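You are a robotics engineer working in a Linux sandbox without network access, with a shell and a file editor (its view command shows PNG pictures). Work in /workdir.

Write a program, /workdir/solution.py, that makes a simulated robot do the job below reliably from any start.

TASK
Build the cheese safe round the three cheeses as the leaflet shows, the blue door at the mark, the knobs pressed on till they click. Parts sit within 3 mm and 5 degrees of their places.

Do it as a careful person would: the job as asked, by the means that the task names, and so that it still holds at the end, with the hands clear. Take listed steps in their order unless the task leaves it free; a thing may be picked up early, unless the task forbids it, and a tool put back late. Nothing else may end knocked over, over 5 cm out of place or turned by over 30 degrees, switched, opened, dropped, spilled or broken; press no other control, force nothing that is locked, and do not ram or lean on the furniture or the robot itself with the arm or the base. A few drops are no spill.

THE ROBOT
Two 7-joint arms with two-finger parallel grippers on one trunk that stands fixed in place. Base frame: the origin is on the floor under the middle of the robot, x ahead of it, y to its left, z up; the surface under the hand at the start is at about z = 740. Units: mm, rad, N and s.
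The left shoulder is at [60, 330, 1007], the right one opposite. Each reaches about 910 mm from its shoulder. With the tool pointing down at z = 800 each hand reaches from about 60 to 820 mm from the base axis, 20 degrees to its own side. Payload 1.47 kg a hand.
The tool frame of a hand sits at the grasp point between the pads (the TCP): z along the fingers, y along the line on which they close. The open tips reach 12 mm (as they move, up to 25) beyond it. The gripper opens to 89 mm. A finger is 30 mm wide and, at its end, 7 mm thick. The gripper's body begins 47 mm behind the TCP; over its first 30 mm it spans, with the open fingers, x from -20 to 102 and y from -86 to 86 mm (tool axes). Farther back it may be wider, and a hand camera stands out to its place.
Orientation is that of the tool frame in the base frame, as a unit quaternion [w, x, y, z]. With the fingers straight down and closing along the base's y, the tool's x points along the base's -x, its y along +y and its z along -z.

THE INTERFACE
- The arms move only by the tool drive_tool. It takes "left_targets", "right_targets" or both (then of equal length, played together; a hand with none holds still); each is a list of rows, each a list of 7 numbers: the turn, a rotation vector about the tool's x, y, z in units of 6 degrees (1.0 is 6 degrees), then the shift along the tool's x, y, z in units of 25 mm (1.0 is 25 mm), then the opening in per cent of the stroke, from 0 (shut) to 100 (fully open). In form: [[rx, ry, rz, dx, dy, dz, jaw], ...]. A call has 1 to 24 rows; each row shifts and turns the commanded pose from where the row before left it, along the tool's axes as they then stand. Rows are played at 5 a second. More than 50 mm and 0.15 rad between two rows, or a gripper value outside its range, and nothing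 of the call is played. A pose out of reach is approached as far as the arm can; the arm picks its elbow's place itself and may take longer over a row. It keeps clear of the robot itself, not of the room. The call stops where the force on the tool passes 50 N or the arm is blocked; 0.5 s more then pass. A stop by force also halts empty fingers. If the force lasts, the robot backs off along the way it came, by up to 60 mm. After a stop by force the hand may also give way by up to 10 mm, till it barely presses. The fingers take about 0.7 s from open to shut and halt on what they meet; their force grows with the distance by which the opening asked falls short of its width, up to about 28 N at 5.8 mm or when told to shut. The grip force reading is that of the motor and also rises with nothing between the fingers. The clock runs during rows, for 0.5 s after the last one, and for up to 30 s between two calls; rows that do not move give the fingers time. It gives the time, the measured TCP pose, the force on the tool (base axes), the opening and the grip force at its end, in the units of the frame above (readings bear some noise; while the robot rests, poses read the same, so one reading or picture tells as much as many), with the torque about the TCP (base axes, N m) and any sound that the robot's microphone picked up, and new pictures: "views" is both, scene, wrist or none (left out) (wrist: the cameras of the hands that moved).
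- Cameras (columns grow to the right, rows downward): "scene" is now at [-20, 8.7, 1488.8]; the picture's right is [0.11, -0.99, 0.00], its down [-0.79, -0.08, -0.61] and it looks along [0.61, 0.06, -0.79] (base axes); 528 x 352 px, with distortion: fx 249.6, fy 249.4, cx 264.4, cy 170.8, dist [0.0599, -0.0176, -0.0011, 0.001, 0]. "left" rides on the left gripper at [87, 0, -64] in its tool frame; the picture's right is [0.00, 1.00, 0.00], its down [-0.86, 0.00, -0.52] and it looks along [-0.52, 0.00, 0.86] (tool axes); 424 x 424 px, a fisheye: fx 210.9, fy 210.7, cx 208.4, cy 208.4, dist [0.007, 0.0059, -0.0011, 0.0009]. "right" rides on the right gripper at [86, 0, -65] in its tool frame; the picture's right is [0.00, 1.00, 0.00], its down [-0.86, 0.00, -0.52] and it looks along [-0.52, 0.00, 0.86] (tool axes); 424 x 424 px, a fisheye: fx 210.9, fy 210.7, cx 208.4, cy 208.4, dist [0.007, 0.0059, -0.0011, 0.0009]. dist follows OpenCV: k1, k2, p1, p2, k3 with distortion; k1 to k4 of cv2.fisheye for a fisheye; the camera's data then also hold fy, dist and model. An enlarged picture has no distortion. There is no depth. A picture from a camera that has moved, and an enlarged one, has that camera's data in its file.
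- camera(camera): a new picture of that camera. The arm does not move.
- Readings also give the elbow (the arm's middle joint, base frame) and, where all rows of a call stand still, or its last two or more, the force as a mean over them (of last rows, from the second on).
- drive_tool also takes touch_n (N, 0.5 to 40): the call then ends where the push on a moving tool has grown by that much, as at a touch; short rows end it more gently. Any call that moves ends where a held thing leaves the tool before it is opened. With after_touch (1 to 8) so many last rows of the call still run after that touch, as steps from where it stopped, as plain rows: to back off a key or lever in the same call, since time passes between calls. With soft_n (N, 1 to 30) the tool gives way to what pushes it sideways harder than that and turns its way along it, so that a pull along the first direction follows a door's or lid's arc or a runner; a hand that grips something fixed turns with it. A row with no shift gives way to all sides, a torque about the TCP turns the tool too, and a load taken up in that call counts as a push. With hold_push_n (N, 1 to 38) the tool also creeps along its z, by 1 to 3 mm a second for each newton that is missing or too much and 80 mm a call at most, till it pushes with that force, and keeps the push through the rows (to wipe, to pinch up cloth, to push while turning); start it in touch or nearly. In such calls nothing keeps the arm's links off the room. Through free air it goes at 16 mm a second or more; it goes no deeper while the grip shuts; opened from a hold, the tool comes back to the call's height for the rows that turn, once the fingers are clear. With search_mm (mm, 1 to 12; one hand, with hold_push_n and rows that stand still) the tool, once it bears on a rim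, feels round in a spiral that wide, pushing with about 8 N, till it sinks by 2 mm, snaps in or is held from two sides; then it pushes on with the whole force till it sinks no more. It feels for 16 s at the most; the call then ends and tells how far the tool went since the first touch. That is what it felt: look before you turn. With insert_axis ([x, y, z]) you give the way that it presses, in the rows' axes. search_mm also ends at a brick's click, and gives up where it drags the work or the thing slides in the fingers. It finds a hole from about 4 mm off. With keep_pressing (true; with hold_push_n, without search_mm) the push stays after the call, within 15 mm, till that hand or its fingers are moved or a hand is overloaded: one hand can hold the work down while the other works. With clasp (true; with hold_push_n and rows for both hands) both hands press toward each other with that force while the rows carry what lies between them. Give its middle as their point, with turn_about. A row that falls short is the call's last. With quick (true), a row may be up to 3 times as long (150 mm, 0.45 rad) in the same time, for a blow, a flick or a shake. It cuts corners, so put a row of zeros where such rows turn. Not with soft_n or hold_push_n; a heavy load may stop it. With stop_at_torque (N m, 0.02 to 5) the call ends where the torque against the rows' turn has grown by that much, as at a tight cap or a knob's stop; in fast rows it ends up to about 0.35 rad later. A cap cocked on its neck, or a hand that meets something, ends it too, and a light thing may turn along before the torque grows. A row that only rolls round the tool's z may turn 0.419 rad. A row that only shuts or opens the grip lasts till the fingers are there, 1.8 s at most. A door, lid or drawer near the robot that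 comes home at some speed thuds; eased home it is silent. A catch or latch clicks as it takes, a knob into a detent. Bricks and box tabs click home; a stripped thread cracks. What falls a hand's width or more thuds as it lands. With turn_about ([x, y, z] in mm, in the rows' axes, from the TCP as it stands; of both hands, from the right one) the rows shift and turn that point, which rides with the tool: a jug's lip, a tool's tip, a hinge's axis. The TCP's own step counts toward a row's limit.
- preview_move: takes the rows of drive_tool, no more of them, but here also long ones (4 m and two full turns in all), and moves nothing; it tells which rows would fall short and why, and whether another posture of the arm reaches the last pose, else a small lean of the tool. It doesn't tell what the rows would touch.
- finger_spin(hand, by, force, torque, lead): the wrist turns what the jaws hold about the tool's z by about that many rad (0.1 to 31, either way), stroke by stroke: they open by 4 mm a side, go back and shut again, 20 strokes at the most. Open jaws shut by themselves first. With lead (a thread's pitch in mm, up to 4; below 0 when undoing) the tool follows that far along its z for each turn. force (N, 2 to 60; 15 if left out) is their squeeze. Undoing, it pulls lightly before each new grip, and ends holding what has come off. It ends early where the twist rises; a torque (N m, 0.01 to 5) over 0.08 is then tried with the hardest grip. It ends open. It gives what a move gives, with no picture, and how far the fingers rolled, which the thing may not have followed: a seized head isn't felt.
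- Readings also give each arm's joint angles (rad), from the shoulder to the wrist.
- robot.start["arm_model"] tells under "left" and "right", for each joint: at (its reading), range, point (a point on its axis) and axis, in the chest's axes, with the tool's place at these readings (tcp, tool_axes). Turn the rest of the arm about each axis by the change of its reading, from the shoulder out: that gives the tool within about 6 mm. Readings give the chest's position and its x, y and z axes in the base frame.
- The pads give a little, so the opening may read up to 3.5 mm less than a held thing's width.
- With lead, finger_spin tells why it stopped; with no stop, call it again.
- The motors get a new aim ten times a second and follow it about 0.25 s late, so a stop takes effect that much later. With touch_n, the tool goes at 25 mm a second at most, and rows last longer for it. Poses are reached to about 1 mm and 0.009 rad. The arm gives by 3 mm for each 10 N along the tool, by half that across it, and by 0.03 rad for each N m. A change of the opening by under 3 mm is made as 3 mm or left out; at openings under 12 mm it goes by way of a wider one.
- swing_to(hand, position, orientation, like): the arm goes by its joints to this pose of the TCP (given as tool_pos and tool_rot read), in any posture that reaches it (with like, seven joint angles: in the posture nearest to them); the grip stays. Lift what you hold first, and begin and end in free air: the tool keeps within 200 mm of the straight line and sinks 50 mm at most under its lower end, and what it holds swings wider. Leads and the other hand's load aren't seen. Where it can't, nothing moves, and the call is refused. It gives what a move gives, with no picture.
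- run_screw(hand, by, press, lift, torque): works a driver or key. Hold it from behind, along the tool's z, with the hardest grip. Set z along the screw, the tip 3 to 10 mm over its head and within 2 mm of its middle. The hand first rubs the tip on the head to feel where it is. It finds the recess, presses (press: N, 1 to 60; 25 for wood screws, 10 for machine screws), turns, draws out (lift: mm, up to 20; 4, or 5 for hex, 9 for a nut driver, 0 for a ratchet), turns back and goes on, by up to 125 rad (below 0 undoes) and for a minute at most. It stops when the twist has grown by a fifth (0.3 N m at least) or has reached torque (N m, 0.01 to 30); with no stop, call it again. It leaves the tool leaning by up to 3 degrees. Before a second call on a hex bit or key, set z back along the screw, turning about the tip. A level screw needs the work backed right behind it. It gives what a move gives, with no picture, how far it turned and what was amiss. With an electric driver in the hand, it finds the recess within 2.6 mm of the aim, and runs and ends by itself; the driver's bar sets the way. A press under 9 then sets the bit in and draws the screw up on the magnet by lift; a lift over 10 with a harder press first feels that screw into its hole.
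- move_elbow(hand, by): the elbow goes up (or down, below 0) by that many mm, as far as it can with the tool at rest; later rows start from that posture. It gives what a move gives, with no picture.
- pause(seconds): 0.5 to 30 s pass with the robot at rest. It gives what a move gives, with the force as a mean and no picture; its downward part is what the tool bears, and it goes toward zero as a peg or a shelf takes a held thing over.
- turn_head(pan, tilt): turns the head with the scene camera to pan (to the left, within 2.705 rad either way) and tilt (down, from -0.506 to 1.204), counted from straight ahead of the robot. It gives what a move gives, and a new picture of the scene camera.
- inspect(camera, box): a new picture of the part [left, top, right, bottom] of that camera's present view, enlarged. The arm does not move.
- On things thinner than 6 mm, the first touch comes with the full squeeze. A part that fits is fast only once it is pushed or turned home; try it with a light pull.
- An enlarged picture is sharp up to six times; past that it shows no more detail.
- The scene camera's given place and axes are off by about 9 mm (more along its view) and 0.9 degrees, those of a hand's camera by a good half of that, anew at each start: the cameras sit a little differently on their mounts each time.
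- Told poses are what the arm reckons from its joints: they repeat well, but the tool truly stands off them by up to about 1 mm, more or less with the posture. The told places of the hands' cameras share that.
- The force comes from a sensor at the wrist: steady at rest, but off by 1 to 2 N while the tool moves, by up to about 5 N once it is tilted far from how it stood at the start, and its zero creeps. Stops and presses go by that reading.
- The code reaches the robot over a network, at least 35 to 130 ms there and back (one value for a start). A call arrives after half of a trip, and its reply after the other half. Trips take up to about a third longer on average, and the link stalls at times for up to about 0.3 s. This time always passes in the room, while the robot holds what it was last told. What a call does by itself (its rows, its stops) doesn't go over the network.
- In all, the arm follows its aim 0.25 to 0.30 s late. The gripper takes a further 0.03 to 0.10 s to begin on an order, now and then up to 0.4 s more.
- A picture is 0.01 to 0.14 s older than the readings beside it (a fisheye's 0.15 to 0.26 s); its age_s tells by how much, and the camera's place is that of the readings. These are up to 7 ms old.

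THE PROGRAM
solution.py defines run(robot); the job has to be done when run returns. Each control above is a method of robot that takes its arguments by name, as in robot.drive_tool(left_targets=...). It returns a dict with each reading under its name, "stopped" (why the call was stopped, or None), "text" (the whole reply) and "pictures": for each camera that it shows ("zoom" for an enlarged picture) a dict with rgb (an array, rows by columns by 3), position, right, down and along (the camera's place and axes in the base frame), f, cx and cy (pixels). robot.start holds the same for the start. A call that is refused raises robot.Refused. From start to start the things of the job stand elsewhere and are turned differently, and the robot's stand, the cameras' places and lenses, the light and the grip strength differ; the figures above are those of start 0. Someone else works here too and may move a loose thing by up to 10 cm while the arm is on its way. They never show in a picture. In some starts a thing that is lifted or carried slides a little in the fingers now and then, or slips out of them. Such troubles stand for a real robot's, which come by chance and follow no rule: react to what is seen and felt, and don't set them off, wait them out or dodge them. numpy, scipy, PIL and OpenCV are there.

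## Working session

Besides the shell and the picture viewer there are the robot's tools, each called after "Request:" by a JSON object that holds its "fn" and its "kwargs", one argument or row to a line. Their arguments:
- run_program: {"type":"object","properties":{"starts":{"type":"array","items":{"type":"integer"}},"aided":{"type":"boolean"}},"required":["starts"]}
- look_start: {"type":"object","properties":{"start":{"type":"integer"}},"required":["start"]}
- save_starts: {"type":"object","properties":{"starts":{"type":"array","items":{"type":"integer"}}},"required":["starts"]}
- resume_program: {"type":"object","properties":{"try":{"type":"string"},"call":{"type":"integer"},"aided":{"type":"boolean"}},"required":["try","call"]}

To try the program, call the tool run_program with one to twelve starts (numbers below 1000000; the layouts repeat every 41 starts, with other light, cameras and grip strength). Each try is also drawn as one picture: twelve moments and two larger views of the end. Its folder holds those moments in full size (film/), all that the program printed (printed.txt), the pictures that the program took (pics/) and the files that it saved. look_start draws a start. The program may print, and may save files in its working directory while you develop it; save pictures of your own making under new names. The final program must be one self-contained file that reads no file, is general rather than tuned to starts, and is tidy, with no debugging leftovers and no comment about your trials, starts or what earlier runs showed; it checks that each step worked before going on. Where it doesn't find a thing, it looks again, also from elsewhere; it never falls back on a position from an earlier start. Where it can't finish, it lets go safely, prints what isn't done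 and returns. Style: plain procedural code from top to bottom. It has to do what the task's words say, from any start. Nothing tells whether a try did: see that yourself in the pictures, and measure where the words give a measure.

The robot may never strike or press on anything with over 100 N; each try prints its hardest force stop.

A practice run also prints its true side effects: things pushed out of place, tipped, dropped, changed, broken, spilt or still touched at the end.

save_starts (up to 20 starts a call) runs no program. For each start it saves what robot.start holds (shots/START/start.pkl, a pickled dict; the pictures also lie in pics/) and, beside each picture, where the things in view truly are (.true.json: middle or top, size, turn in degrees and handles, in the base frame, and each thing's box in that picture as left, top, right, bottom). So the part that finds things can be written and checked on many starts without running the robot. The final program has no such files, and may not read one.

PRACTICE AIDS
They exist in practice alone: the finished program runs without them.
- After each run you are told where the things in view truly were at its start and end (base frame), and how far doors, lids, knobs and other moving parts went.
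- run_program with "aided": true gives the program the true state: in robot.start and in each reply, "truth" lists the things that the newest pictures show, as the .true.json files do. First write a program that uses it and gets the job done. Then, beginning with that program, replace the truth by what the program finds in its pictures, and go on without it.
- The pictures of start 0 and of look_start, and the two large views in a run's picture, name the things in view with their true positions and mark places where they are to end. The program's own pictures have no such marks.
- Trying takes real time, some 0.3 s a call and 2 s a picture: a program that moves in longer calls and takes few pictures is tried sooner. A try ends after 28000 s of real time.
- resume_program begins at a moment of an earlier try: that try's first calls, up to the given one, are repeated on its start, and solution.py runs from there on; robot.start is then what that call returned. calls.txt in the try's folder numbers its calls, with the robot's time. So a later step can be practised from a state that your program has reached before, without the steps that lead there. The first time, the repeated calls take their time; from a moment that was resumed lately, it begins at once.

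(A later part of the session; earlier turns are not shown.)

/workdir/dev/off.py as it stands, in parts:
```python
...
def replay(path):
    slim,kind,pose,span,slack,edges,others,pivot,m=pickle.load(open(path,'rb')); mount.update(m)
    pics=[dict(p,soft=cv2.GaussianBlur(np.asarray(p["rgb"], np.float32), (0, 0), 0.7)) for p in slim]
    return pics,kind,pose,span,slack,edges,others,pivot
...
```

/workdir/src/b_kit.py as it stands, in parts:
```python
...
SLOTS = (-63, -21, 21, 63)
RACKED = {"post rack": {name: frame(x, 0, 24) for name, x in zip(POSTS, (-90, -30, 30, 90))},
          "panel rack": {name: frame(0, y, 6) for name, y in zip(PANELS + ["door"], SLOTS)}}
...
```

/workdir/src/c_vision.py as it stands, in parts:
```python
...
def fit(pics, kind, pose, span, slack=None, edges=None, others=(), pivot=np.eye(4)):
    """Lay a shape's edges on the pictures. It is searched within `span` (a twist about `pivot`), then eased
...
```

```bash
cd /workdir; cat dev/t27.py; echo ----; cat dev/t20.py; echo ----; cat dev/t21.py; echo; echo ----; cat dev/off.py; echo ----; cat dev/inject.py dev/x_inj.py; echo ----; cat dev/build.sh; cat dev/hooks.py dev/full.py; ls runs | tail -30
```

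```text
exec(open('/workdir/dev/off.py').read())
st=pickle.load(open('/workdir/runs/039_start60/state_09.pkl','rb'))
for k in('link','jaw','mount','things','seat','load'): globals()[k].update(st[k])
pics,*_=replay('/workdir/runs/039_start60/fit118.pkl')
home=things['panel rack']
for d in ((0,0,0),(0,8,0),(10,-20,2),(-14,0,-3),(0,25,0),(30,0,0),(0,-40,0)):
    relocate('panel rack',frame(d[0],d[1])@home@frame(yaw=d[2])); t=time.time()
    p,s=fit_large(pics,'panel rack'); print(d,p[:3,3],yaw_of(p).round(1),round(s,2),round(time.time()-t,1))
----
import re,glob,numpy as np
from collections import defaultdict
S=defaultdict(list); M=[]
for r in sorted(glob.glob('/workdir/runs/03[3-9]_*')):
    if r.endswith('60'): continue
    last={}
    for l in open(r+'/printed.txt'):
        m=re.match(r'\s+\[(\d+)\] fit#(\d+) ([a-z ]+) d\[.* share ([\d.]+) at \[\s*\S+\s+\S+\s+([\d.]+)',l)
        if m and int(m[1])>21:
            k=m[3]+('' if m[3] not in('post','panel','door','roof') else ' hi' if float(m[5])>767 else ' lo')
            last[(k,m[1])]=max(last.get((k,m[1]),0),float(m[4]))
        m=re.match(r'\s+\[(\d+)\] (head|hand|edge)#\d+ (\w+) .* merit ([\d.]+)',l)
        if m: S[m[2]+' '+m[3]].append((float(m[4]),r[-11:],m[1]))
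        m=re.search(r"adjust .*\['(left|right)'.*\] w \S+ g \S+ \[([^\]]+)\]",l)
        if m and r[-11:-8] in('033','039'): M.append([float(x) for x in m[2].split()])
    for (k,c),v in last.items(): S[k].append((v,r[-11:],c))
for k in sorted(S):
    v=sorted(S[k]); a=np.array([x[0] for x in v]); print(k,len(a),np.percentile(a,[1,5,25,50]).round(2),[f'{x[0]} {x[1][1:3]}s{x[1][-2:]}@{x[2]}' for x in v[:5]])
M=np.array(M); print(M.std(0).round(2),np.abs(M).max(0))
----
exec(open('/workdir/dev/off.py').read())
import re
from collections import defaultdict
S=defaultdict(list)
for r in sorted(glob.glob('/workdir/runs/033_*')+glob.glob('/workdir/runs/039_*')):
    last={}
    for l in open(r+'/printed.txt'):
        m=re.match(r'\s+\[(\d+)\] fit#(\d+) ([a-z ]+) d\[.* share ([\d.]+) at \[\s*\S+\s+\S+\s+([\d.]+)',l)
        if m and int(m[1])>21:
            k=m[3]+('' if m[3] not in('post','panel','door','roof') else ' hi' if float(m[5])>767 else ' lo')
            last[(k,m[1])]=max(last.get((k,m[1]),(0,0)),(float(m[4]),int(m[2])))
    for (k,c),(v,n) in last.items():
        if v<0.8:
            try: a=replay(f'{r}/fit{n:03d}.pkl')
            except FileNotFoundError: continue
            S[k].append((round(fit(*a)[1],2),v,r[-11:],c))
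for k in sorted(S):
    v=sorted(S[k]); print(k,len(v),[f'{x[1]}>{x[0]} {x[2][1:3]}s{x[2][-2:]}@{x[3]}' for x in v[:(14 if k not in ('cheese','knob') else 60)]])

----
# offline loader
import sys, pickle, json, time, glob
from PIL import Image
for f in sorted(glob.glob('/workdir/src/[a-y]_*.py')): exec(compile(open(f).read(),f,'exec'))
np.set_printoptions(precision=2,suppress=True,linewidth=200)
for c in('scene','left','right'): mount[c]=np.zeros(6)
def loadpic(path):
    d=json.load(open(path+'.json')); d['rgb']=np.array(Image.open(path+'.png').convert('RGB')); return d
def truth(s): return json.load(open(f'/workdir/shots/{s}/pics/000_scene.true.json'))['things']
def draw(pic,items,k=2):
    im=cv2.resize(np.asarray(pic['rgb']),None,fx=k,fy=k,interpolation=cv2.INTER_CUBIC)
    for kind,pose,edges in items:
        pts,_=outline(pic,kind,pose,EDGES.get(kind) if edges is None else edges,[])
        if len(pts):
            for u in project(pic,eye_of(pic),apply(pose,pts)): cv2.circle(im,tuple(np.rint(((u+.5)*k-.5)*16).astype(int).tolist()),14,(255,0,255),-1,cv2.LINE_AA,4)
    return im
def save(ims,cols,name='/workdir/dev/m.png'):
    h=max(i.shape[0] for i in ims); w=max(i.shape[1] for i in ims); rows=(len(ims)+cols-1)//cols
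    M=np.zeros((rows*h,cols*w,3),np.uint8)
    for k,i in enumerate(ims): M[(k//cols)*h:(k//cols)*h+i.shape[0],(k%cols)*w:(k%cols)*w+i.shape[1]]=i
    Image.fromarray(M).save(name)
def replay(path):
    slim,kind,pose,span,slack,edges,others,pivot,m=pickle.load(open(path,'rb')); mount.update(m)
    pics=[dict(p,soft=cv2.GaussianBlur(np.asarray(p["rgb"], np.float32), (0, 0), 0.7)) for p in slim]
    return pics,kind,pose,span,slack,edges,others,pivot
def misses(pic,kind,pose,edges=None,others=(),lit=False,reach=4):
    pts,ways=outline(pic,kind,pose,EDGES.get(kind) if edges is None else edges,list(others))
    pts,pix,nor=edge_matches(pic,pose,pts,ways,reach,lit)
    s=np.linalg.norm(sensitivity(pic,pose,pts,nor)[:,:3],axis=1)
    return pts,((pix-project(pic,eye_of(pic),apply(pose,pts)))*nor).sum(1)/s
----

# ---- drop injection (dev only)
PLAN=[]
def layout():
    L=pickle.load(open('/workdir/dev/layouts.pkl','rb')); b=[t for t in link['robot'].start['truth'] if 'base' in t['name']][0]
    return min(L,key=lambda s:np.linalg.norm(L[s][0]['base'][:2,3]-b['centre'][:2])+abs(wrap(yaw_of(L[s][0]['base'])-b['yaw'])))
def truths(kind):
    r=_call2("turn_head",pan=0.0,tilt=0.85)
    return [(np.round(t['centre']).astype(int).tolist(),t['tilt']) for t in r.get('truth',[]) if kind in t['name'] and (kind!='cheese' or 'round' in t['name'])]
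_call2=call
def call(command,**a):
    hand=link['at work']; key=hand+'_targets'
    if command=='drive_tool' and PLAN and hand in load and key in a and kind_of(load[hand][0])==PLAN[0][0]:
        kind,where,dist,height=PLAN[0]; names=[f.name for f in traceback.extract_stack()]
        if where in names and any(n.startswith('put_') for n in names):
            p=tool(hand); goal=link['bound for'][0]; rows=a[key]
            for i,r in enumerate(rows):
                p=p@twist(np.r_[np.array(r[3:6])*25,np.array(r[:3])*6]); q=p@load[hand][1]
                if apart(q,goal)<dist and q[2,3]>TABLE+height:
                    PLAN.pop(0); wide=(opening(hand)+9)/STROKE*100
                    a=dict(a); a.pop('touch_n',None); a[key]=rows[:i]+[r[:6]+[wide]]+[[0]*6+[wide]]*2+[[0]*6+[r[6]]]*4
                    print('@@ inject',kind,where,dist,height,'at',q[:3,3].round(),'goal',goal[:3,3].round(),'base',things['base'][:2,3].round())
                    DBG['dropped']=kind; break
    return _call2(command,**a)
_la=look_again
def look_again():
    k=DBG.pop('dropped',None)
    if k: clear_hand(); print('@@ truth',k,truths(k))
    _la(); print('@@ found',[(n,things[n][:3,3].round().tolist()) for n in sorted(fallen) if n in things])
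_wake=wake
def wake(robot):
    _wake(robot); PLAN[:]=PLANS.get(layout(),[]); print('@@ layout',layout(),PLAN)
K=lambda w,d,h:('knob',w,d,h); R=lambda w,d,h=0:('roof',w,d,h); C=lambda w,d,h=0:('cheese',w,d,h)
PLANS={1:[R('travel',8),K('travel',400,150),K('travel',30,150)],
 2:[C('travel',10),R('travel',30),K('settle',9,0),K('travel',400,190)],
 3:[R('travel',55),K('travel',8,150),K('travel',60,150)],
 5:[C('travel',50),R('travel',90),K('travel',400,100),K('lower',9,0)],
 10:[R('travel',130),K('travel',45,150),K('travel',400,190)],
 16:[R('travel',190,150),K('travel',400,190),K('travel',20,150)],
 18:[C('travel',200),R('settle',8),K('travel',400,190),K('travel',8,150)],
 19:[K('travel',70,150),K('settle',9,0),K('travel',400,190)]}
----
#!/bin/bash
# usage: build.sh            final program
#        build.sh dev        with logging
#        build.sh RUN STEP   with logging, resuming after that step of that run
#        build.sh file.py    with a test file
cd /workdir
if [ -z "$1" ]; then cat src/[a-z]_*.py > solution.py
elif [ -f "$1" ]; then cat src/[a-z]_*.py dev/hooks.py dev/full.py "$1" > solution.py
else cat src/[a-z]_*.py dev/hooks.py dev/full.py > solution.py
  if [ -n "$2" ]; then r=$(basename $(ls -d runs/$1*|head -1)); echo "RESUME=('$r',$2)" >> solution.py; grep "== $(printf %02d $2):" runs/$r/printed.txt; fi
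fi
python -m py_compile solution.py && (python -m pyflakes solution.py 2>/dev/null | grep -v redefinition; wc -l solution.py)
# ---- dev hooks
import pickle, time, traceback
from PIL import Image
np.set_printoptions(precision=2,suppress=True,linewidth=200)
DBG={'n':0,'calls':0,'save':True,'t0':time.time(),'verbose':True}
def draw(pic,items,k=1.5):
    im=cv2.resize(np.asarray(pic['rgb']),None,fx=k,fy=k,interpolation=cv2.INTER_CUBIC)
    for (kind,pose,edges,others),col in items:
        pts,_=outline(pic,kind,pose,EDGES.get(kind) if edges is None else edges,list(others))
        if len(pts):
            for u in project(pic,eye_of(pic),apply(pose,pts)): cv2.circle(im,tuple(np.rint(((u+.5)*k-.5)*16).astype(int).tolist()),12,col,-1,cv2.LINE_AA,4)
    return im
_fit=fit
def fit(pics,kind,pose,span,slack=None,edges=None,others=(),pivot=np.eye(4)):
    Q,sh=_fit(pics,kind,pose,span,slack,edges,others,pivot); DBG['n']+=1
    print(f"  [{DBG['calls']}] fit#{DBG['n']} {kind} d{untwist(inv(pose@pivot)@Q@pivot)} share {sh:.2f} at {Q[:3,3]} {yaw_of(Q):.1f}")
    if DBG['save']:
        Image.fromarray(draw(pics[0],[((kind,Q,edges,others),(255,0,255))])).save(f"fit{DBG['n']:03d}.jpg",quality=88)
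        slim=[{k:v for k,v in p.items() if k not in('soft','colours')} for p in pics]
        if len(pics)==1: pickle.dump((slim,kind,pose,span,slack,edges,others,pivot,dict(mount)),open(f"fit{DBG['n']:03d}.pkl",'wb'))
    return Q,sh
_call=call
def call(command,**a):
    DBG['calls']+=1
    r=_call(command,**a)
    snd=[l for l in r.get('text','').split('\n') if any(w in l.lower() for w in('sound','click','thud','heard','slid','slip','out of reach'))]
    if (r.get('stopped') and ('as much as was asked' not in r['stopped'] or a.get('touch_n') in (8.0,20.0,6.0))) or snd: print(f"  [{DBG['calls']}] {command} t={r.get('time_s')} stopped={str(r.get('stopped'))[:150]} {snd}")
    return r
def keep(label):
    st=dict(link={k:v for k,v in link.items() if k not in("robot","pans")},jaw=jaw,mount=mount,things=things,seat=seat,load=load,fitted=fitted,calls=DBG['calls'])
    pickle.dump(st,open(f'state_{label}.pkl','wb')); print(f"== {label}: call {DBG['calls']} t={link['now']['time_s']} real {time.time()-DBG['t0']:.0f} q {np.array(link['now'][link['at work']+'_joint angles'])[:3]}")
def restore(robot,path):
    st=pickle.load(open(path,'rb'))
    for k in('link','jaw','mount','things','seat','load'): globals()[k].update(st[k])
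    fitted[:]=st.get('fitted',[]); link.setdefault('bound for',(None,None)); link.setdefault("heard",""); link["pans"]=itertools.cycle((0.1,-0.1,0.0)); link['robot']=robot; DBG['calls']=st['calls']
def show():
    print(' | '.join(f"{n} {p[0,3]:.1f},{p[1,3]:.1f},{yaw_of(p):.1f}" for n,p in things.items()))
def trace(name,extra=lambda *a,**k:''):
    f=globals()[name]
    def g(*a,**k):
        r=f(*a,**k); h=a[0] if a and isinstance(a[0],str) and a[0] in SHOULDER else None
        s=f" pos {tool(h)[:3,3]} F {force(h)} w {opening(h)} g {link['now'][h+'_gripper_force']}" if h else ''
        print(f"  [{DBG['calls']}] {name} t={link['now']['time_s']} {[round(float(x),1) if not isinstance(x,str) else x for x in a if isinstance(x,(str,int,float))]} -> {round(r,2) if isinstance(r,float) else str(r)[:17] if isinstance(r,(str,bool,np.bool_)) else ''}{s} {extra(*a,**k)}")
        return r
    globals()[name]=g
for n in('set_jaw','lower'): trace(n)
trace('adjust',lambda c,*a:f"{mount[c]} {things['base'][:2,3]} {yaw_of(things['base']):.2f}")
trace('settle',lambda h,goal,point=(0,0,0),*a,**k:f"miss {(apply(goal,point)-apply(tool(h)@load[h][1],point))@goal[:3,:3]} rot {untwist(inv(goal)@tool(h)@load[h][1])[3:]}")
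trace('dip'); trace('press')
_mo=mouth_of
def mouth_of(g):
    m,h=_mo(g); print('  mouth',untwist(inv(g)@m),'half',round(h,2)); return m,h
MID={'cheese':18,'post':67.5,'panel':64,'door':83,'knob':10.5,'roof':17}
def tru(pose,kind):
    T=[t for t in link['now'].get('truth',[]) if t['name'].split('_')[0].split(' ')[0]==kind or kind in t['name'] and 'rack' not in t['name']]
    if not T: return ''
    m=(pose@frame(z=MID[kind]))[:3,3]; t=min(T,key=lambda t:np.linalg.norm(np.array(t['centre'])-m))
    return f"truth-belief {np.array(t['centre'])-m}"
_fl=fit_load
def fit_load(*a):
    global fit
    f,fit=fit,_fit
    try: r=_fl(*a)
    finally: fit=f
    DBG['merit']=r[1]; return r
def _note(what,hand,before,pic):
    name,held=load[hand]; DBG['n']+=1
    print(f"  [{DBG['calls']}] {what}#{DBG['n']} {name} slid {untwist(held@inv(before))} merit {DBG['merit']:.2f} {tru(tool(hand)@held,kind_of(name))}")
    k=kind_of(name); Image.fromarray(draw(pic,[((k,tool(hand)@held,HELD_EDGES.get(k),all_but()),(255,0,255))])).save(f"fit{DBG['n']:03d}.jpg",quality=88)
    pickle.dump(({k:v for k,v in pic.items() if k not in('soft','colours')},hand,name,before,tool(hand),dict(things),dict(mount)),open(f"held{DBG['n']:03d}.pkl",'wb'))
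_sl=search_load
def search_load(hand,pic,slack):
    b=load[hand][1]
    try: _sl(hand,pic,slack)
    finally: _note('head' if pic['camera']=='scene' else 'hand',hand,b,pic)
_lk=look
def look(*a):
    DBG['pic']=_lk(*a); return DBG['pic']
_ml=measure_load
def measure_load(hand):
    n,b=load[hand]; _ml(hand)
    if kind_of(n)=='panel': _note('edge',hand,b,DBG['pic'])
# ---- dev tail
_persist=persist
DBG['step']=0; DBG['skip']=0
def persist(step,*a):
    DBG['step']+=1
    if DBG['step']<=DBG['skip']: return
    label=f"{DBG['step']:02d}"
    what=step.__name__+(' '+kind_of(a[0][0]) if step.__name__=='install' else '')
    print('## step',label,what)
    r=_persist(step,*a); keep(label)
    if DBG['step']<=2: show()
    return r
_init=Trouble.__init__
def _tinit(self,*a):
    DBG.setdefault('tr',[]).append((DBG['calls'],a[0][:50])); _init(self,*a); fr=traceback.extract_stack()[:-1]
    print(f"!! [{DBG['calls']}] t={link['now']['time_s']} TROUBLE {a} in",' < '.join(f.name for f in fr[::-1][:6]))
Trouble.__init__=_tinit
_cg=choose_grasp
def choose_grasp(names,goal,hands):
    r=_cg(names,goal,hands)
    if goal is not None and r[1]: print(f"  [{DBG['calls']}] grasp cost {r[0]:.1f} {r[1]} {r[2]} at {things[r[2]][:3,3]} tilt {np.degrees(np.arccos(min(1,-r[3][2,2]))):.0f}")
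    return r
_cs=choose_site
def choose_site():
    p=_cs(); print('  site',p[-1][:2,3],'from',p[0][:2,3],'turn',round(wrap(yaw_of(p[-1])-yaw_of(p[0]))),'strain',site_strain(p[-1][None]),in_the_way(p)); return p
_fo=follow
def follow(pics,name):
    b=things[name][:2,3].copy(); r=_fo(pics,name); print(f"  [{DBG['calls']}] follow {name} {r} {b} -> {things[name][:2,3]}")
    if DBG['save']: pickle.dump([{k:v for k,v in p.items() if k not in('soft','colours')} for p in pics],open(f"follow{DBG['calls']:03d}.pkl",'wb'))
    return r
_ov=overview
def overview():
    pics=_ov(); pickle.dump([{k:v for k,v in p.items() if k not in('soft','colours')} for p in pics],open(f"survey{DBG['calls']:03d}.pkl",'wb')); return pics
_run=run
RESUME=None
def run(robot):
    global wake
    if RESUME:
        DBG['skip']=RESUME[1]; wake=lambda r: restore(r,f'/workdir/runs/{RESUME[0]}/state_{RESUME[1]:02d}.pkl')
    try: _run(robot)
    except Exception: traceback.print_exc(file=__import__('sys').stdout); print('!! CRASH')
    show(); print(('.'*999+'\n')*3+'== end',link['now']['time_s'],'real',round(time.time()-DBG['t0']),'fitted',len(fitted),'troubles',DBG.get('tr'))
033_start14
033_start15
033_start16
033_start17
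033_start18
033_start19
034_start15
035_start15
036_start0
036_start15
036_start16
036_start18
037_start0
037_start15
037_start16
037_start18
038_start0
038_start15
038_start16
038_start17
038_start18
038_start7
039_start42
039_start43
039_start44
039_start46
039_start51
039_start57
039_start59
039_start60
```

```bash
cd /workdir; cat > dev/t28.py <<'E'
exec(open('/workdir/dev/off.py').read())
import re
from collections import defaultdict
from multiprocessing import Pool
jobs=[]
for r in sorted(glob.glob('/workdir/runs/033_*')+glob.glob('/workdir/runs/039_*')):
    last={}
    for l in open(r+'/printed.txt'):
        m=re.match(r'\s+\[(\d+)\] fit#(\d+) ([a-z ]+) d\[.* share ([\d.]+) at \[\s*\S+\s+\S+\s+([\d.]+)',l)
        if m and int(m[1])>21 and m[3] in ('base','roof','post rack','panel rack'):
            k=m[3]+('' if m[3] not in('roof',) else ' hi' if float(m[5])>767 else ' lo')
            last[(k,m[1])]=(float(m[4]),int(m[2]))
    for (k,c),(v,n) in last.items():
        if v<0.9: jobs.append((k,c,v,n,r))
def f(j):
    k,c,v,n,r=j
    try: a=replay(f'{r}/fit{n:03d}.pkl')
    except FileNotFoundError: return None
    if a[0][0]['camera']=='scene': return None
    # old solids of the thing itself are not in others
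    return k,(round(fit(*a)[1],2),v,r[-11:],c)
S=defaultdict(list)
with Pool(2) as P:
    for x in P.map(f,jobs):
        if x: S[x[0]].append(x[1])
for k in sorted(S):
    v=sorted(S[k]); print(k,len(v),[f'{x[1]}>{x[0]} {x[2][1:3]}s{x[2][-2:]}@{x[3]}' for x in v[:14]])
E
time python dev/t28.py
```

```text
base 88 ['0.39>0.36 33s19@134', '0.39>0.4 33s14@172', '0.4>0.4 33s14@166', '0.4>0.4 33s19@143', '0.41>0.4 33s14@169', '0.41>0.4 33s15@194', '0.41>0.42 33s13@185', '0.41>0.42 33s15@197', '0.38>0.43 33s19@140', '0.4>0.43 33s15@191', '0.41>0.43 33s15@188', '0.43>0.44 33s13@182', '0.44>0.44 33s17@166', '0.36>0.46 33s19@137']
panel rack 30 ['0.46>0.5 33s15@307', '0.55>0.5 33s16@233', '0.52>0.54 33s12@274', '0.59>0.54 39s60@252', '0.79>0.71 33s19@240', '0.69>0.72 33s18@245', '0.61>0.73 39s44@250', '0.7>0.77 39s60@449', '0.8>0.77 33s17@273', '0.69>0.78 39s60@433', '0.7>0.79 39s60@465', '0.74>0.79 39s60@401', '0.8>0.82 39s60@417', '0.83>0.85 39s60@314']
post rack 3 ['0.86>0.86 33s17@175', '0.89>0.89 39s44@152', '0.88>0.9 39s42@175']
roof hi 41 ['0.39>0.38 39s44@373', '0.63>0.64 33s15@463', '0.68>0.7 39s42@372', '0.73>0.75 39s44@549', '0.76>0.83 33s12@426', '0.81>0.83 33s13@428', '0.84>0.85 33s15@441', '0.54>0.86 33s18@478', '0.82>0.86 39s42@451', '0.78>0.87 33s13@491', '0.83>0.88 33s14@412', '0.85>0.88 39s44@478', '0.86>0.89 33s19@457', '0.58>0.9 33s18@485']
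real	0m4.231s
user	0m7.245s
sys	0m0.319s
```

```bash
cd /workdir; cat dev/low.py; grep -n "\[134\]" runs/033_start19/printed.txt | head; grep -n "\[172\]" runs/033_start14/printed.txt | head;  grep -n "\[307\]" runs/033_start15/printed.txt | head;  grep -n "\[274\]" runs/033_start12/printed.txt | head; grep -n "\[373\]" runs/039_start44/printed.txt | head -20
```

```text
exec(open('/workdir/dev/off.py').read())
import re
ims=[]
for a in sys.argv[1:]:
    m=re.match(r'(\d+)s(\d+)@(\d+)(\w*)',a); r=f'/workdir/runs/0{m[1]}_start{m[2]}'
    L=[l for l in open(r+'/printed.txt') if l.strip().startswith(f'[{m[3]}]') and '#' in l and m[4] in l.replace(' ','')]
    def val(l): return float(re.search(r'(share|merit) ([\d.-]+)',l)[2])
    l=max(L,key=val) if m[4] else L[0]; print(a,re.sub(' +',' ',l.strip())[:150])
    im=np.array(Image.open(f"{r}/fit{int(re.search(r'#(\d+)',l)[1]):03d}.jpg")); im=cv2.resize(im,None,fx=530/im.shape[0],fy=530/im.shape[0],interpolation=cv2.INTER_AREA)[:,:640]
    ims.append(im)
save(ims,3)
97:  [134] fit#52 base d[ 0.58 -1.35 -5.69 -0.02 -0.37  1.82] share 0.90 at [502.34  17.05 734.31] -6.2
98:  [134] fit#53 base d[ 0.58 -1.35 -0.69 -0.02 -0.37  1.82] share 0.90 at [502.35  17.05 734.31] -6.2
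99:  [134] fit#54 base d[-3.21 -0.68 -3.13 -0.16  0.12  1.75] share 0.43 at [498.69  18.24 741.87] -6.3
100:  [134] fit#55 base d[ 0.58 -1.35  4.3  -0.01 -0.38  1.83] share 0.90 at [502.35  17.05 734.3 ] -6.2
101:  [134] fit#56 base d[-7.6   0.19  0.69 -0.34  0.7   1.67] share 0.39 at [494.46  19.71 750.69] -6.3
121:  [172] fit#66 base d[-3.44 -2.23 -6.09  0.17  0.08  1.13] share 0.98 at [486.59  -7.76 733.91] -86.9
122:  [172] fit#67 base d[-3.44 -2.24 -1.09  0.19  0.06  1.13] share 0.98 at [486.59  -7.76 733.91] -86.9
123:  [172] fit#68 base d[ 1.72  2.2  -2.11 -0.13 -0.38  1.37] share 0.41 at [491.2  -12.76 742.89] -86.6
124:  [172] fit#69 base d[-3.44 -2.23  3.89  0.17  0.09  1.13] share 0.98 at [486.6   -7.76 733.89] -86.9
125:  [172] fit#70 base d[ 5.8   5.63 -0.41 -0.2  -0.25  1.3 ] share 0.39 at [494.77 -16.72 749.59] -86.7
221:  [307] fit#128 panel rack d[ 0.75  1.12 -0.09  0.   -0.01 -0.31] share 0.77 at [619.75 294.12 739.91] -97.5
222:  [307] fit#129 panel rack d[ 0.86 14.82 -0.06  0.01 -0.01 -0.3 ] share 0.46 at [633.32 292.3  739.94] -97.5
196:  [274] fit#110 panel rack d[ 0.48  0.34 -0.07  0.   -0.01  0.06] share 0.73 at [708.32 365.18 739.93] -103.5
197:  [274] fit#111 panel rack d[ 0.46 10.63 -0.1   0.   -0.01  0.05] share 0.52 at [718.33 362.78 739.9 ] -103.5
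272:  [373] fit#156 roof d[ 2.39  8.24  0.33 -0.13 -0.52 -5.08] share 0.30 at [525.57 -69.29 900.33] -110.5
273:  [373] fit#157 roof d[ 4.3  12.69 -0.55 -0.21 -1.5  -5.07] share 0.37 at [529.35 -72.31 920.45] -110.5
274:  [373] fit#158 roof d[ 3.36 10.36 -1.62  0.18 -1.36 -5.59] share 0.34 at [527.47 -70.82 910.66] -111.1
275:  [373] fit#159 roof d[ 3.04 11.62  0.5  -0.05 -1.27 -5.21] share 0.37 at [528.57 -70.87 912.23] -110.5
276:  [373] fit#160 roof d[ 2.88  9.73 -1.59  2.47 -2.51 -5.02] share 0.40 at [526.93 -69.95 909.07] -110.5
277:  [373] fit#161 roof d[ 3.07 12.77 -0.98 -0.28 -0.18 -4.9 ] share 0.35 at [529.66 -70.97 908.66] -110.5
278:  [373] fit#162 roof d[ 3.47 11.92  0.72  0.33 -0.66 -4.57] share 0.25 at [528.84 -71.31 910.26] -109.9
279:  [373] fit#163 roof d[ 3.24 13.11  0.54  0.46 -0.67 -4.64] share 0.29 at [530.06 -71.39 910.69] -109.8
280:  [373] fit#164 roof d[ 2.67 11.06 -0.39  9.4  -1.35 -7.19] share 0.98 at [528.21 -70.33 910.94] -112.8
281:  [373] fit#165 roof d[ 2.67 10.89 -1.14  4.76 -3.6  -6.63] share 0.98 at [528.09 -70.32 911.04] -112.7
282:  [373] fit#166 roof d[-0.01 -0.02  0.    0.04 -0.03 -0.01] share 0.98 at [528.08 -70.3  911.04] -112.8
283:  [373] fit#167 roof d[ 0.04 -0.12  0.11  0.2   0.05  0.  ] share 0.98 at [528.08 -70.3  911.03] -112.8
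284:  [373] fit#168 roof d[ 0.06  1.64 -0.97 -0.23 -0.5   0.01] share 0.39 at [528.5  -70.52 908.16] -110.5
```

```bash
cd /workdir; python - <<'E'
s=open('dev/t28.py').read()
s=s.replace("last[(k,m[1])]=(float(m[4]),int(m[2]))","last[(k,m[1])]=max(last.get((k,m[1]),(0,0)),(float(m[4]),int(m[2])))")
s=s.replace("return k,(round(fit(*a)[1],2),v,r[-11:],c)","p,s=fit(*a); a=list(a); a[2]=p; a[3]=[2,2,0,0,0,1.4]; return k,(round(max(s,fit(*a)[1]),2),v,r[-11:],c)")
open('dev/t28.py','w').write(s)
E
time python dev/t28.py
```

```text
base 52 ['0.39>0.53 39s60@281', '0.74>0.88 39s60@216', '0.81>0.96 33s16@79', '0.7>0.97 39s60@266', '0.88>0.97 39s60@328', '0.74>0.98 39s60@353', '0.57>0.99 39s42@329', '0.79>0.99 39s57@95', '0.87>0.99 39s43@151', '0.65>1.0 33s13@277', '0.65>1.0 33s19@204', '0.67>1.0 39s44@241', '0.69>1.0 33s16@247', '0.69>1.0 33s16@276']
panel rack 30 ['0.59>0.55 39s60@252', '0.79>0.71 33s19@240', '0.61>0.74 39s44@250', '0.7>0.77 39s60@449', '0.69>0.78 39s60@433', '0.74>0.79 39s60@401', '0.7>0.81 39s60@465', '0.8>0.82 39s60@417', '0.82>0.83 33s17@273', '0.83>0.85 39s60@314', '0.7>0.86 33s14@277', '0.8>0.86 33s14@308', '0.73>0.87 39s42@250', '0.61>0.89 33s16@233']
post rack 3 ['0.86>0.87 33s17@175', '0.89>0.89 39s44@152', '0.88>0.9 39s42@175']
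roof hi 39 ['0.63>0.64 33s15@463', '0.73>0.75 39s44@549', '0.76>0.83 33s12@426', '0.81>0.83 33s13@428', '0.84>0.85 33s15@441', '0.54>0.86 33s18@478', '0.82>0.86 39s42@451', '0.85>0.88 39s44@478', '0.83>0.89 33s14@412', '0.86>0.89 33s19@457', '0.58>0.9 33s18@485', '0.88>0.9 33s12@404', '0.86>0.91 33s16@426', '0.89>0.91 33s13@449']
real	0m5.278s
user	0m9.484s
sys	0m0.230s
```

```bash
cd /workdir; python dev/low.py 33s19@240panelrack 39s44@250panelrack 39s60@449panelrack 33s15@463roof 39s44@549roof 39s60@281base
```

```text
33s19@240panelrack [240] fit#106 panel rack d[-0.41 0.52 -0.12 0. -0.01 0.01] share 0.79 at [558.39 258.39 739.88] -93.0
39s44@250panelrack [250] fit#107 panel rack d[ 0.75 2.01 -0.09 0. -0.01 -0.48] share 0.61 at [563.08 280.64 739.91] -101.5
39s60@449panelrack [449] fit#214 panel rack d[-0.1 0.09 -0.06 0.01 -0. -0.03] share 0.70 at [557.78 257.29 739.94] -93.1
33s15@463roof [463] fit#175 roof d[0.23 0.25 0.01 0.01 0. 0.13] share 0.63 at [529.59 48.96 900.01] -78.0
39s44@549roof [549] fit#211 roof d[ 5.76 -0.12 -0.05 0. 0. -0.35] share 0.73 at [489.19 -15.56 899.95] -98.4
39s60@281base [281] fit#132 base d[ 2.67 -6.84 0.03 -0. -0. -3.37] share 0.39 at [512.91 10.88 740.03] -8.9
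```

View /workdir/dev/m.png

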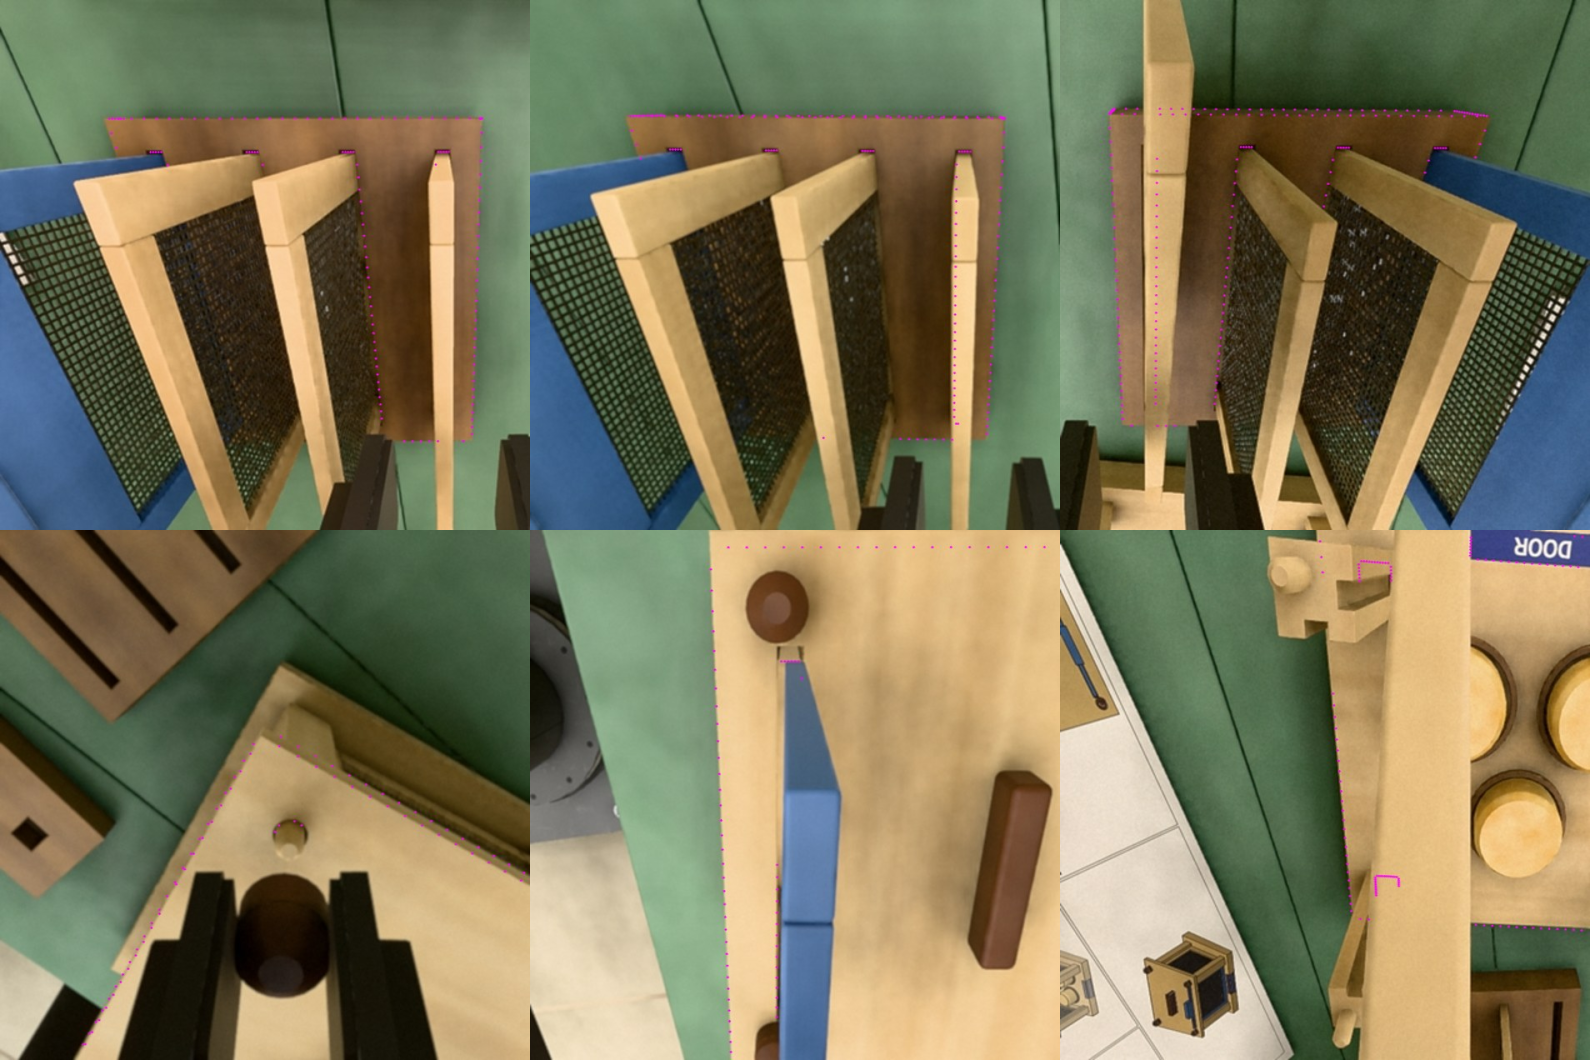

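```bash
cd /workdir; grep -n -A28 "\[547\]" runs/039_start44/printed.txt | cut -c1-220 | head -60
```

```text
(no output)
```

```bash
cd /workdir; grep -n -A28 "step 22" runs/039_start44/printed.txt | cut -c1-220 | head -60
```

```text
392:## step 22 install door
393-  [529] grasp cost 4.6 left door at [624.8  268.46 746.  ] tilt 0
394-  [534] fit#205 panel rack d[-0.55  0.08  0.28 -0.03 -0.   -0.01] share 0.91 at [563.25 281.54 740.28] -101.5
395-  [534] fit#206 panel rack d[-0.55  0.08  0.27 -0.04 -0.   -0.01] share 0.90 at [563.25 281.54 740.27] -101.5
396-  [536] fit#207 door d[-0.65  2.22  0.    0.    0.    1.47] share 0.43 at [627.29 269.17 746.  ] -100.0
397-  [536] fit#208 door d[ 0.49  2.74  0.   -0.   -0.    1.85] share 0.32 at [627.56 267.94 746.13] -99.7
398-  [536] fit#209 door d[-0.88 -2.18 -0.   -0.   -0.   -0.01] share 0.69 at [623.02 270.27 746.1 ] -101.5
399-  [539] set_jaw t=836.3 ['left', 0.0] ->  pos [630.1 268.7 900.9] F [ 0.8 -0.4  0.1] w 13.5 g 24.5 
400-  [543] head#210 door slid [-0.88  0.66 -1.32  0.06  0.06 -0.28] merit 0.99 truth-belief [ 0.39  0.51 -1.56]
401-  [549] fit#211 roof d[ 5.76 -0.12 -0.05  0.    0.   -0.35] share 0.73 at [489.19 -15.56 899.95] -98.4
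402-  [549] fit#212 roof d[ 5.76 -0.12 -0.05  0.    0.   -0.35] share 0.73 at [489.19 -15.56 899.95] -98.4
403-  [551] settle t=852.4 ['left'] ->  pos [ 410.2    2.3 1068.3] F [0.8 0.4 0.6] w 13.5 g 24.8 miss [ 0.19  0.13 -0.27] rot [0.08 0.06 0.28]
404-  [555] dip t=855.7 ['left', 4.5] -> False pos [ 410.3    1.9 1068.8] F [ 0.5  0.4 -0.5] w 13.5 g 25.1 
405-  [558] settle t=858.4 ['left'] ->  pos [ 412.8    1.3 1068.4] F [0.  1.4 0.3] w 13.5 g 24.9 miss [-0.42 -0.15  0.02] rot [-0.49 -0.27 -0.2 ]
406-  [559] dip t=859.6 ['left', 4.5] -> True pos [ 412.6    1.9 1063.5] F [ 0.5  0.7 -0.5] w 13.5 g 24.7 
407-  [566] settle t=865.6 ['left'] ->  pos [ 410.2    3.2 1062.3] F [1.1 0.6 3.6] w 13.5 g 25.2 miss [-0.24 -0.34  0.01] rot [ 0.52 -0.12  0.44]
408-  [570] dip t=868.9 ['left', 4.5] -> False pos [ 409.     2.7 1062.4] F [ 0.8  0.  -0.1] w 13.5 g 25.1 
409-  [573] settle t=871.6 ['left'] ->  pos [ 412.2    4.9 1061.3] F [ 0.2 -0.8 -0.2] w 13.5 g 24.9 miss [0.18 0.11 0.63] rot [-0.09 -0.4  -0.02]
410-  [577] dip t=874.9 ['left', 4.5] -> False pos [ 412.5    4.7 1060.8] F [ 0.3 -0.2  0.5] w 13.5 g 24.8 
411-  [579] settle t=876.7 ['left'] ->  pos [ 412.4    2.7 1062.6] F [ 0.3  0.2 -0.2] w 13.5 g 24.3 miss [-0.28 -0.17  0.11] rot [-0.11  0.16  0.05]
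412-  [583] dip t=880.1 ['left', 4.5] -> False pos [ 412.6    2.6 1062.4] F [ 0.4  0.2 -0.6] w 13.5 g 24.9 
413-  [584] settle t=881.1 ['left'] ->  pos [ 411.5    3.9 1062.2] F [ 0.4 -0.3 -0.1] w 13.5 g 24.6 miss [-0.15 -0.25  0.17] rot [ 0.04 -0.07  0.08]
414-  [588] dip t=884.5 ['left', 4.5] -> False pos [ 410.6    3.9 1062.2] F [ 0.3 -0.3 -0.4] w 13.5 g 25.1 
415-  [595] settle t=890.7 ['left'] ->  pos [ 412.1    3.8 1062.6] F [-0.1 -0.5  0. ] w 13.5 g 25.6 miss [-0.24 -0.13 -0.2 ] rot [ 0.24 -0.05 -0.11]
416-  [599] dip t=894.1 ['left', 4.5] -> False pos [ 412.2    3.8 1062.4] F [-0.1 -0.3  0. ] w 13.5 g 24.8 
417-  [607] settle t=901.1 ['left'] ->  pos [ 411.5    4.4 1061.9] F [ 0.6 -0.7 -0.1] w 13.5 g 24.7 miss [0.19 0.34 0.43] rot [-0.21 -0.09  0.19]
418-  [611] dip t=904.5 ['left', 4.5] -> False pos [ 411.6    3.9 1061.9] F [ 0.  -0.4  0.6] w 13.5 g 24.8 
419-  [615] settle t=908.1 ['left'] ->  pos [ 411.3    4.6 1062.1] F [ 0.3 -0.4  0. ] w 13.5 g 25.2 miss [-0.22  0.13  0.74] rot [0.23 0.27 0.07]
420-  [616] dip t=909.3 ['left', 4.5] -> True pos [ 411.2    4.5 1057.4] F [ 0.4  0.2 -0.4] w 13.5 g 25.0 
```

```bash
cd /workdir; cat dev/ed.py; cat dev/t26.py; python - <<'E'
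import sys; sys.path.insert(0,'dev')
from ed import *
E
```

```text
def sub(f,a,b):
    f='/workdir/src/'+f; s=open(f).read(); assert s.count(a)==1,(f,a,s.count(a)); open(f,'w').write(s.replace(a,b))
def func(f,name,new):
    import re
    f='/workdir/src/'+f; s=open(f).read(); m=re.search(r'^def %s\(.*?(?=^\S|\Z)'%name,s,re.S|re.M); assert m,(f,name)
    rest=s[m.end():]
    open(f,'w').write(s[:m.start()]+(new.strip('\n')+'\n\n\n' if new else '')+rest)
exec(open('/workdir/dev/off.py').read())
cases=pickle.load(open('/workdir/dev/roundcases.pkl','rb'))
_f=fit; SH=[]
def fit(*a,**k):
    r=_f(*a,**k); SH.append(round(float(r[1]),2)); return r
ims=[]; good=0
for r,n,k,s in cases[int(sys.argv[1])::2]:
    pics,kind,pose,span,slack,edges,others,pivot=replay(f'{r}/fit{n:03d}.pkl'); name=k+' 1'; things.clear(); things[name]=pose; SH.clear(); t=time.time()
    Q=recognise_round(pics[0],name,others)
    if len(SH)==1 and Q is not None and apart(Q,pose)<6: good+=1; continue
    print(r[-11:],n,k,s,'->',SH[0],max(SH),None if Q is None else (Q[:3,3].round(1),round(lean_of(Q))),f'{time.time()-t:.1f}s')
print('plain',good)
```

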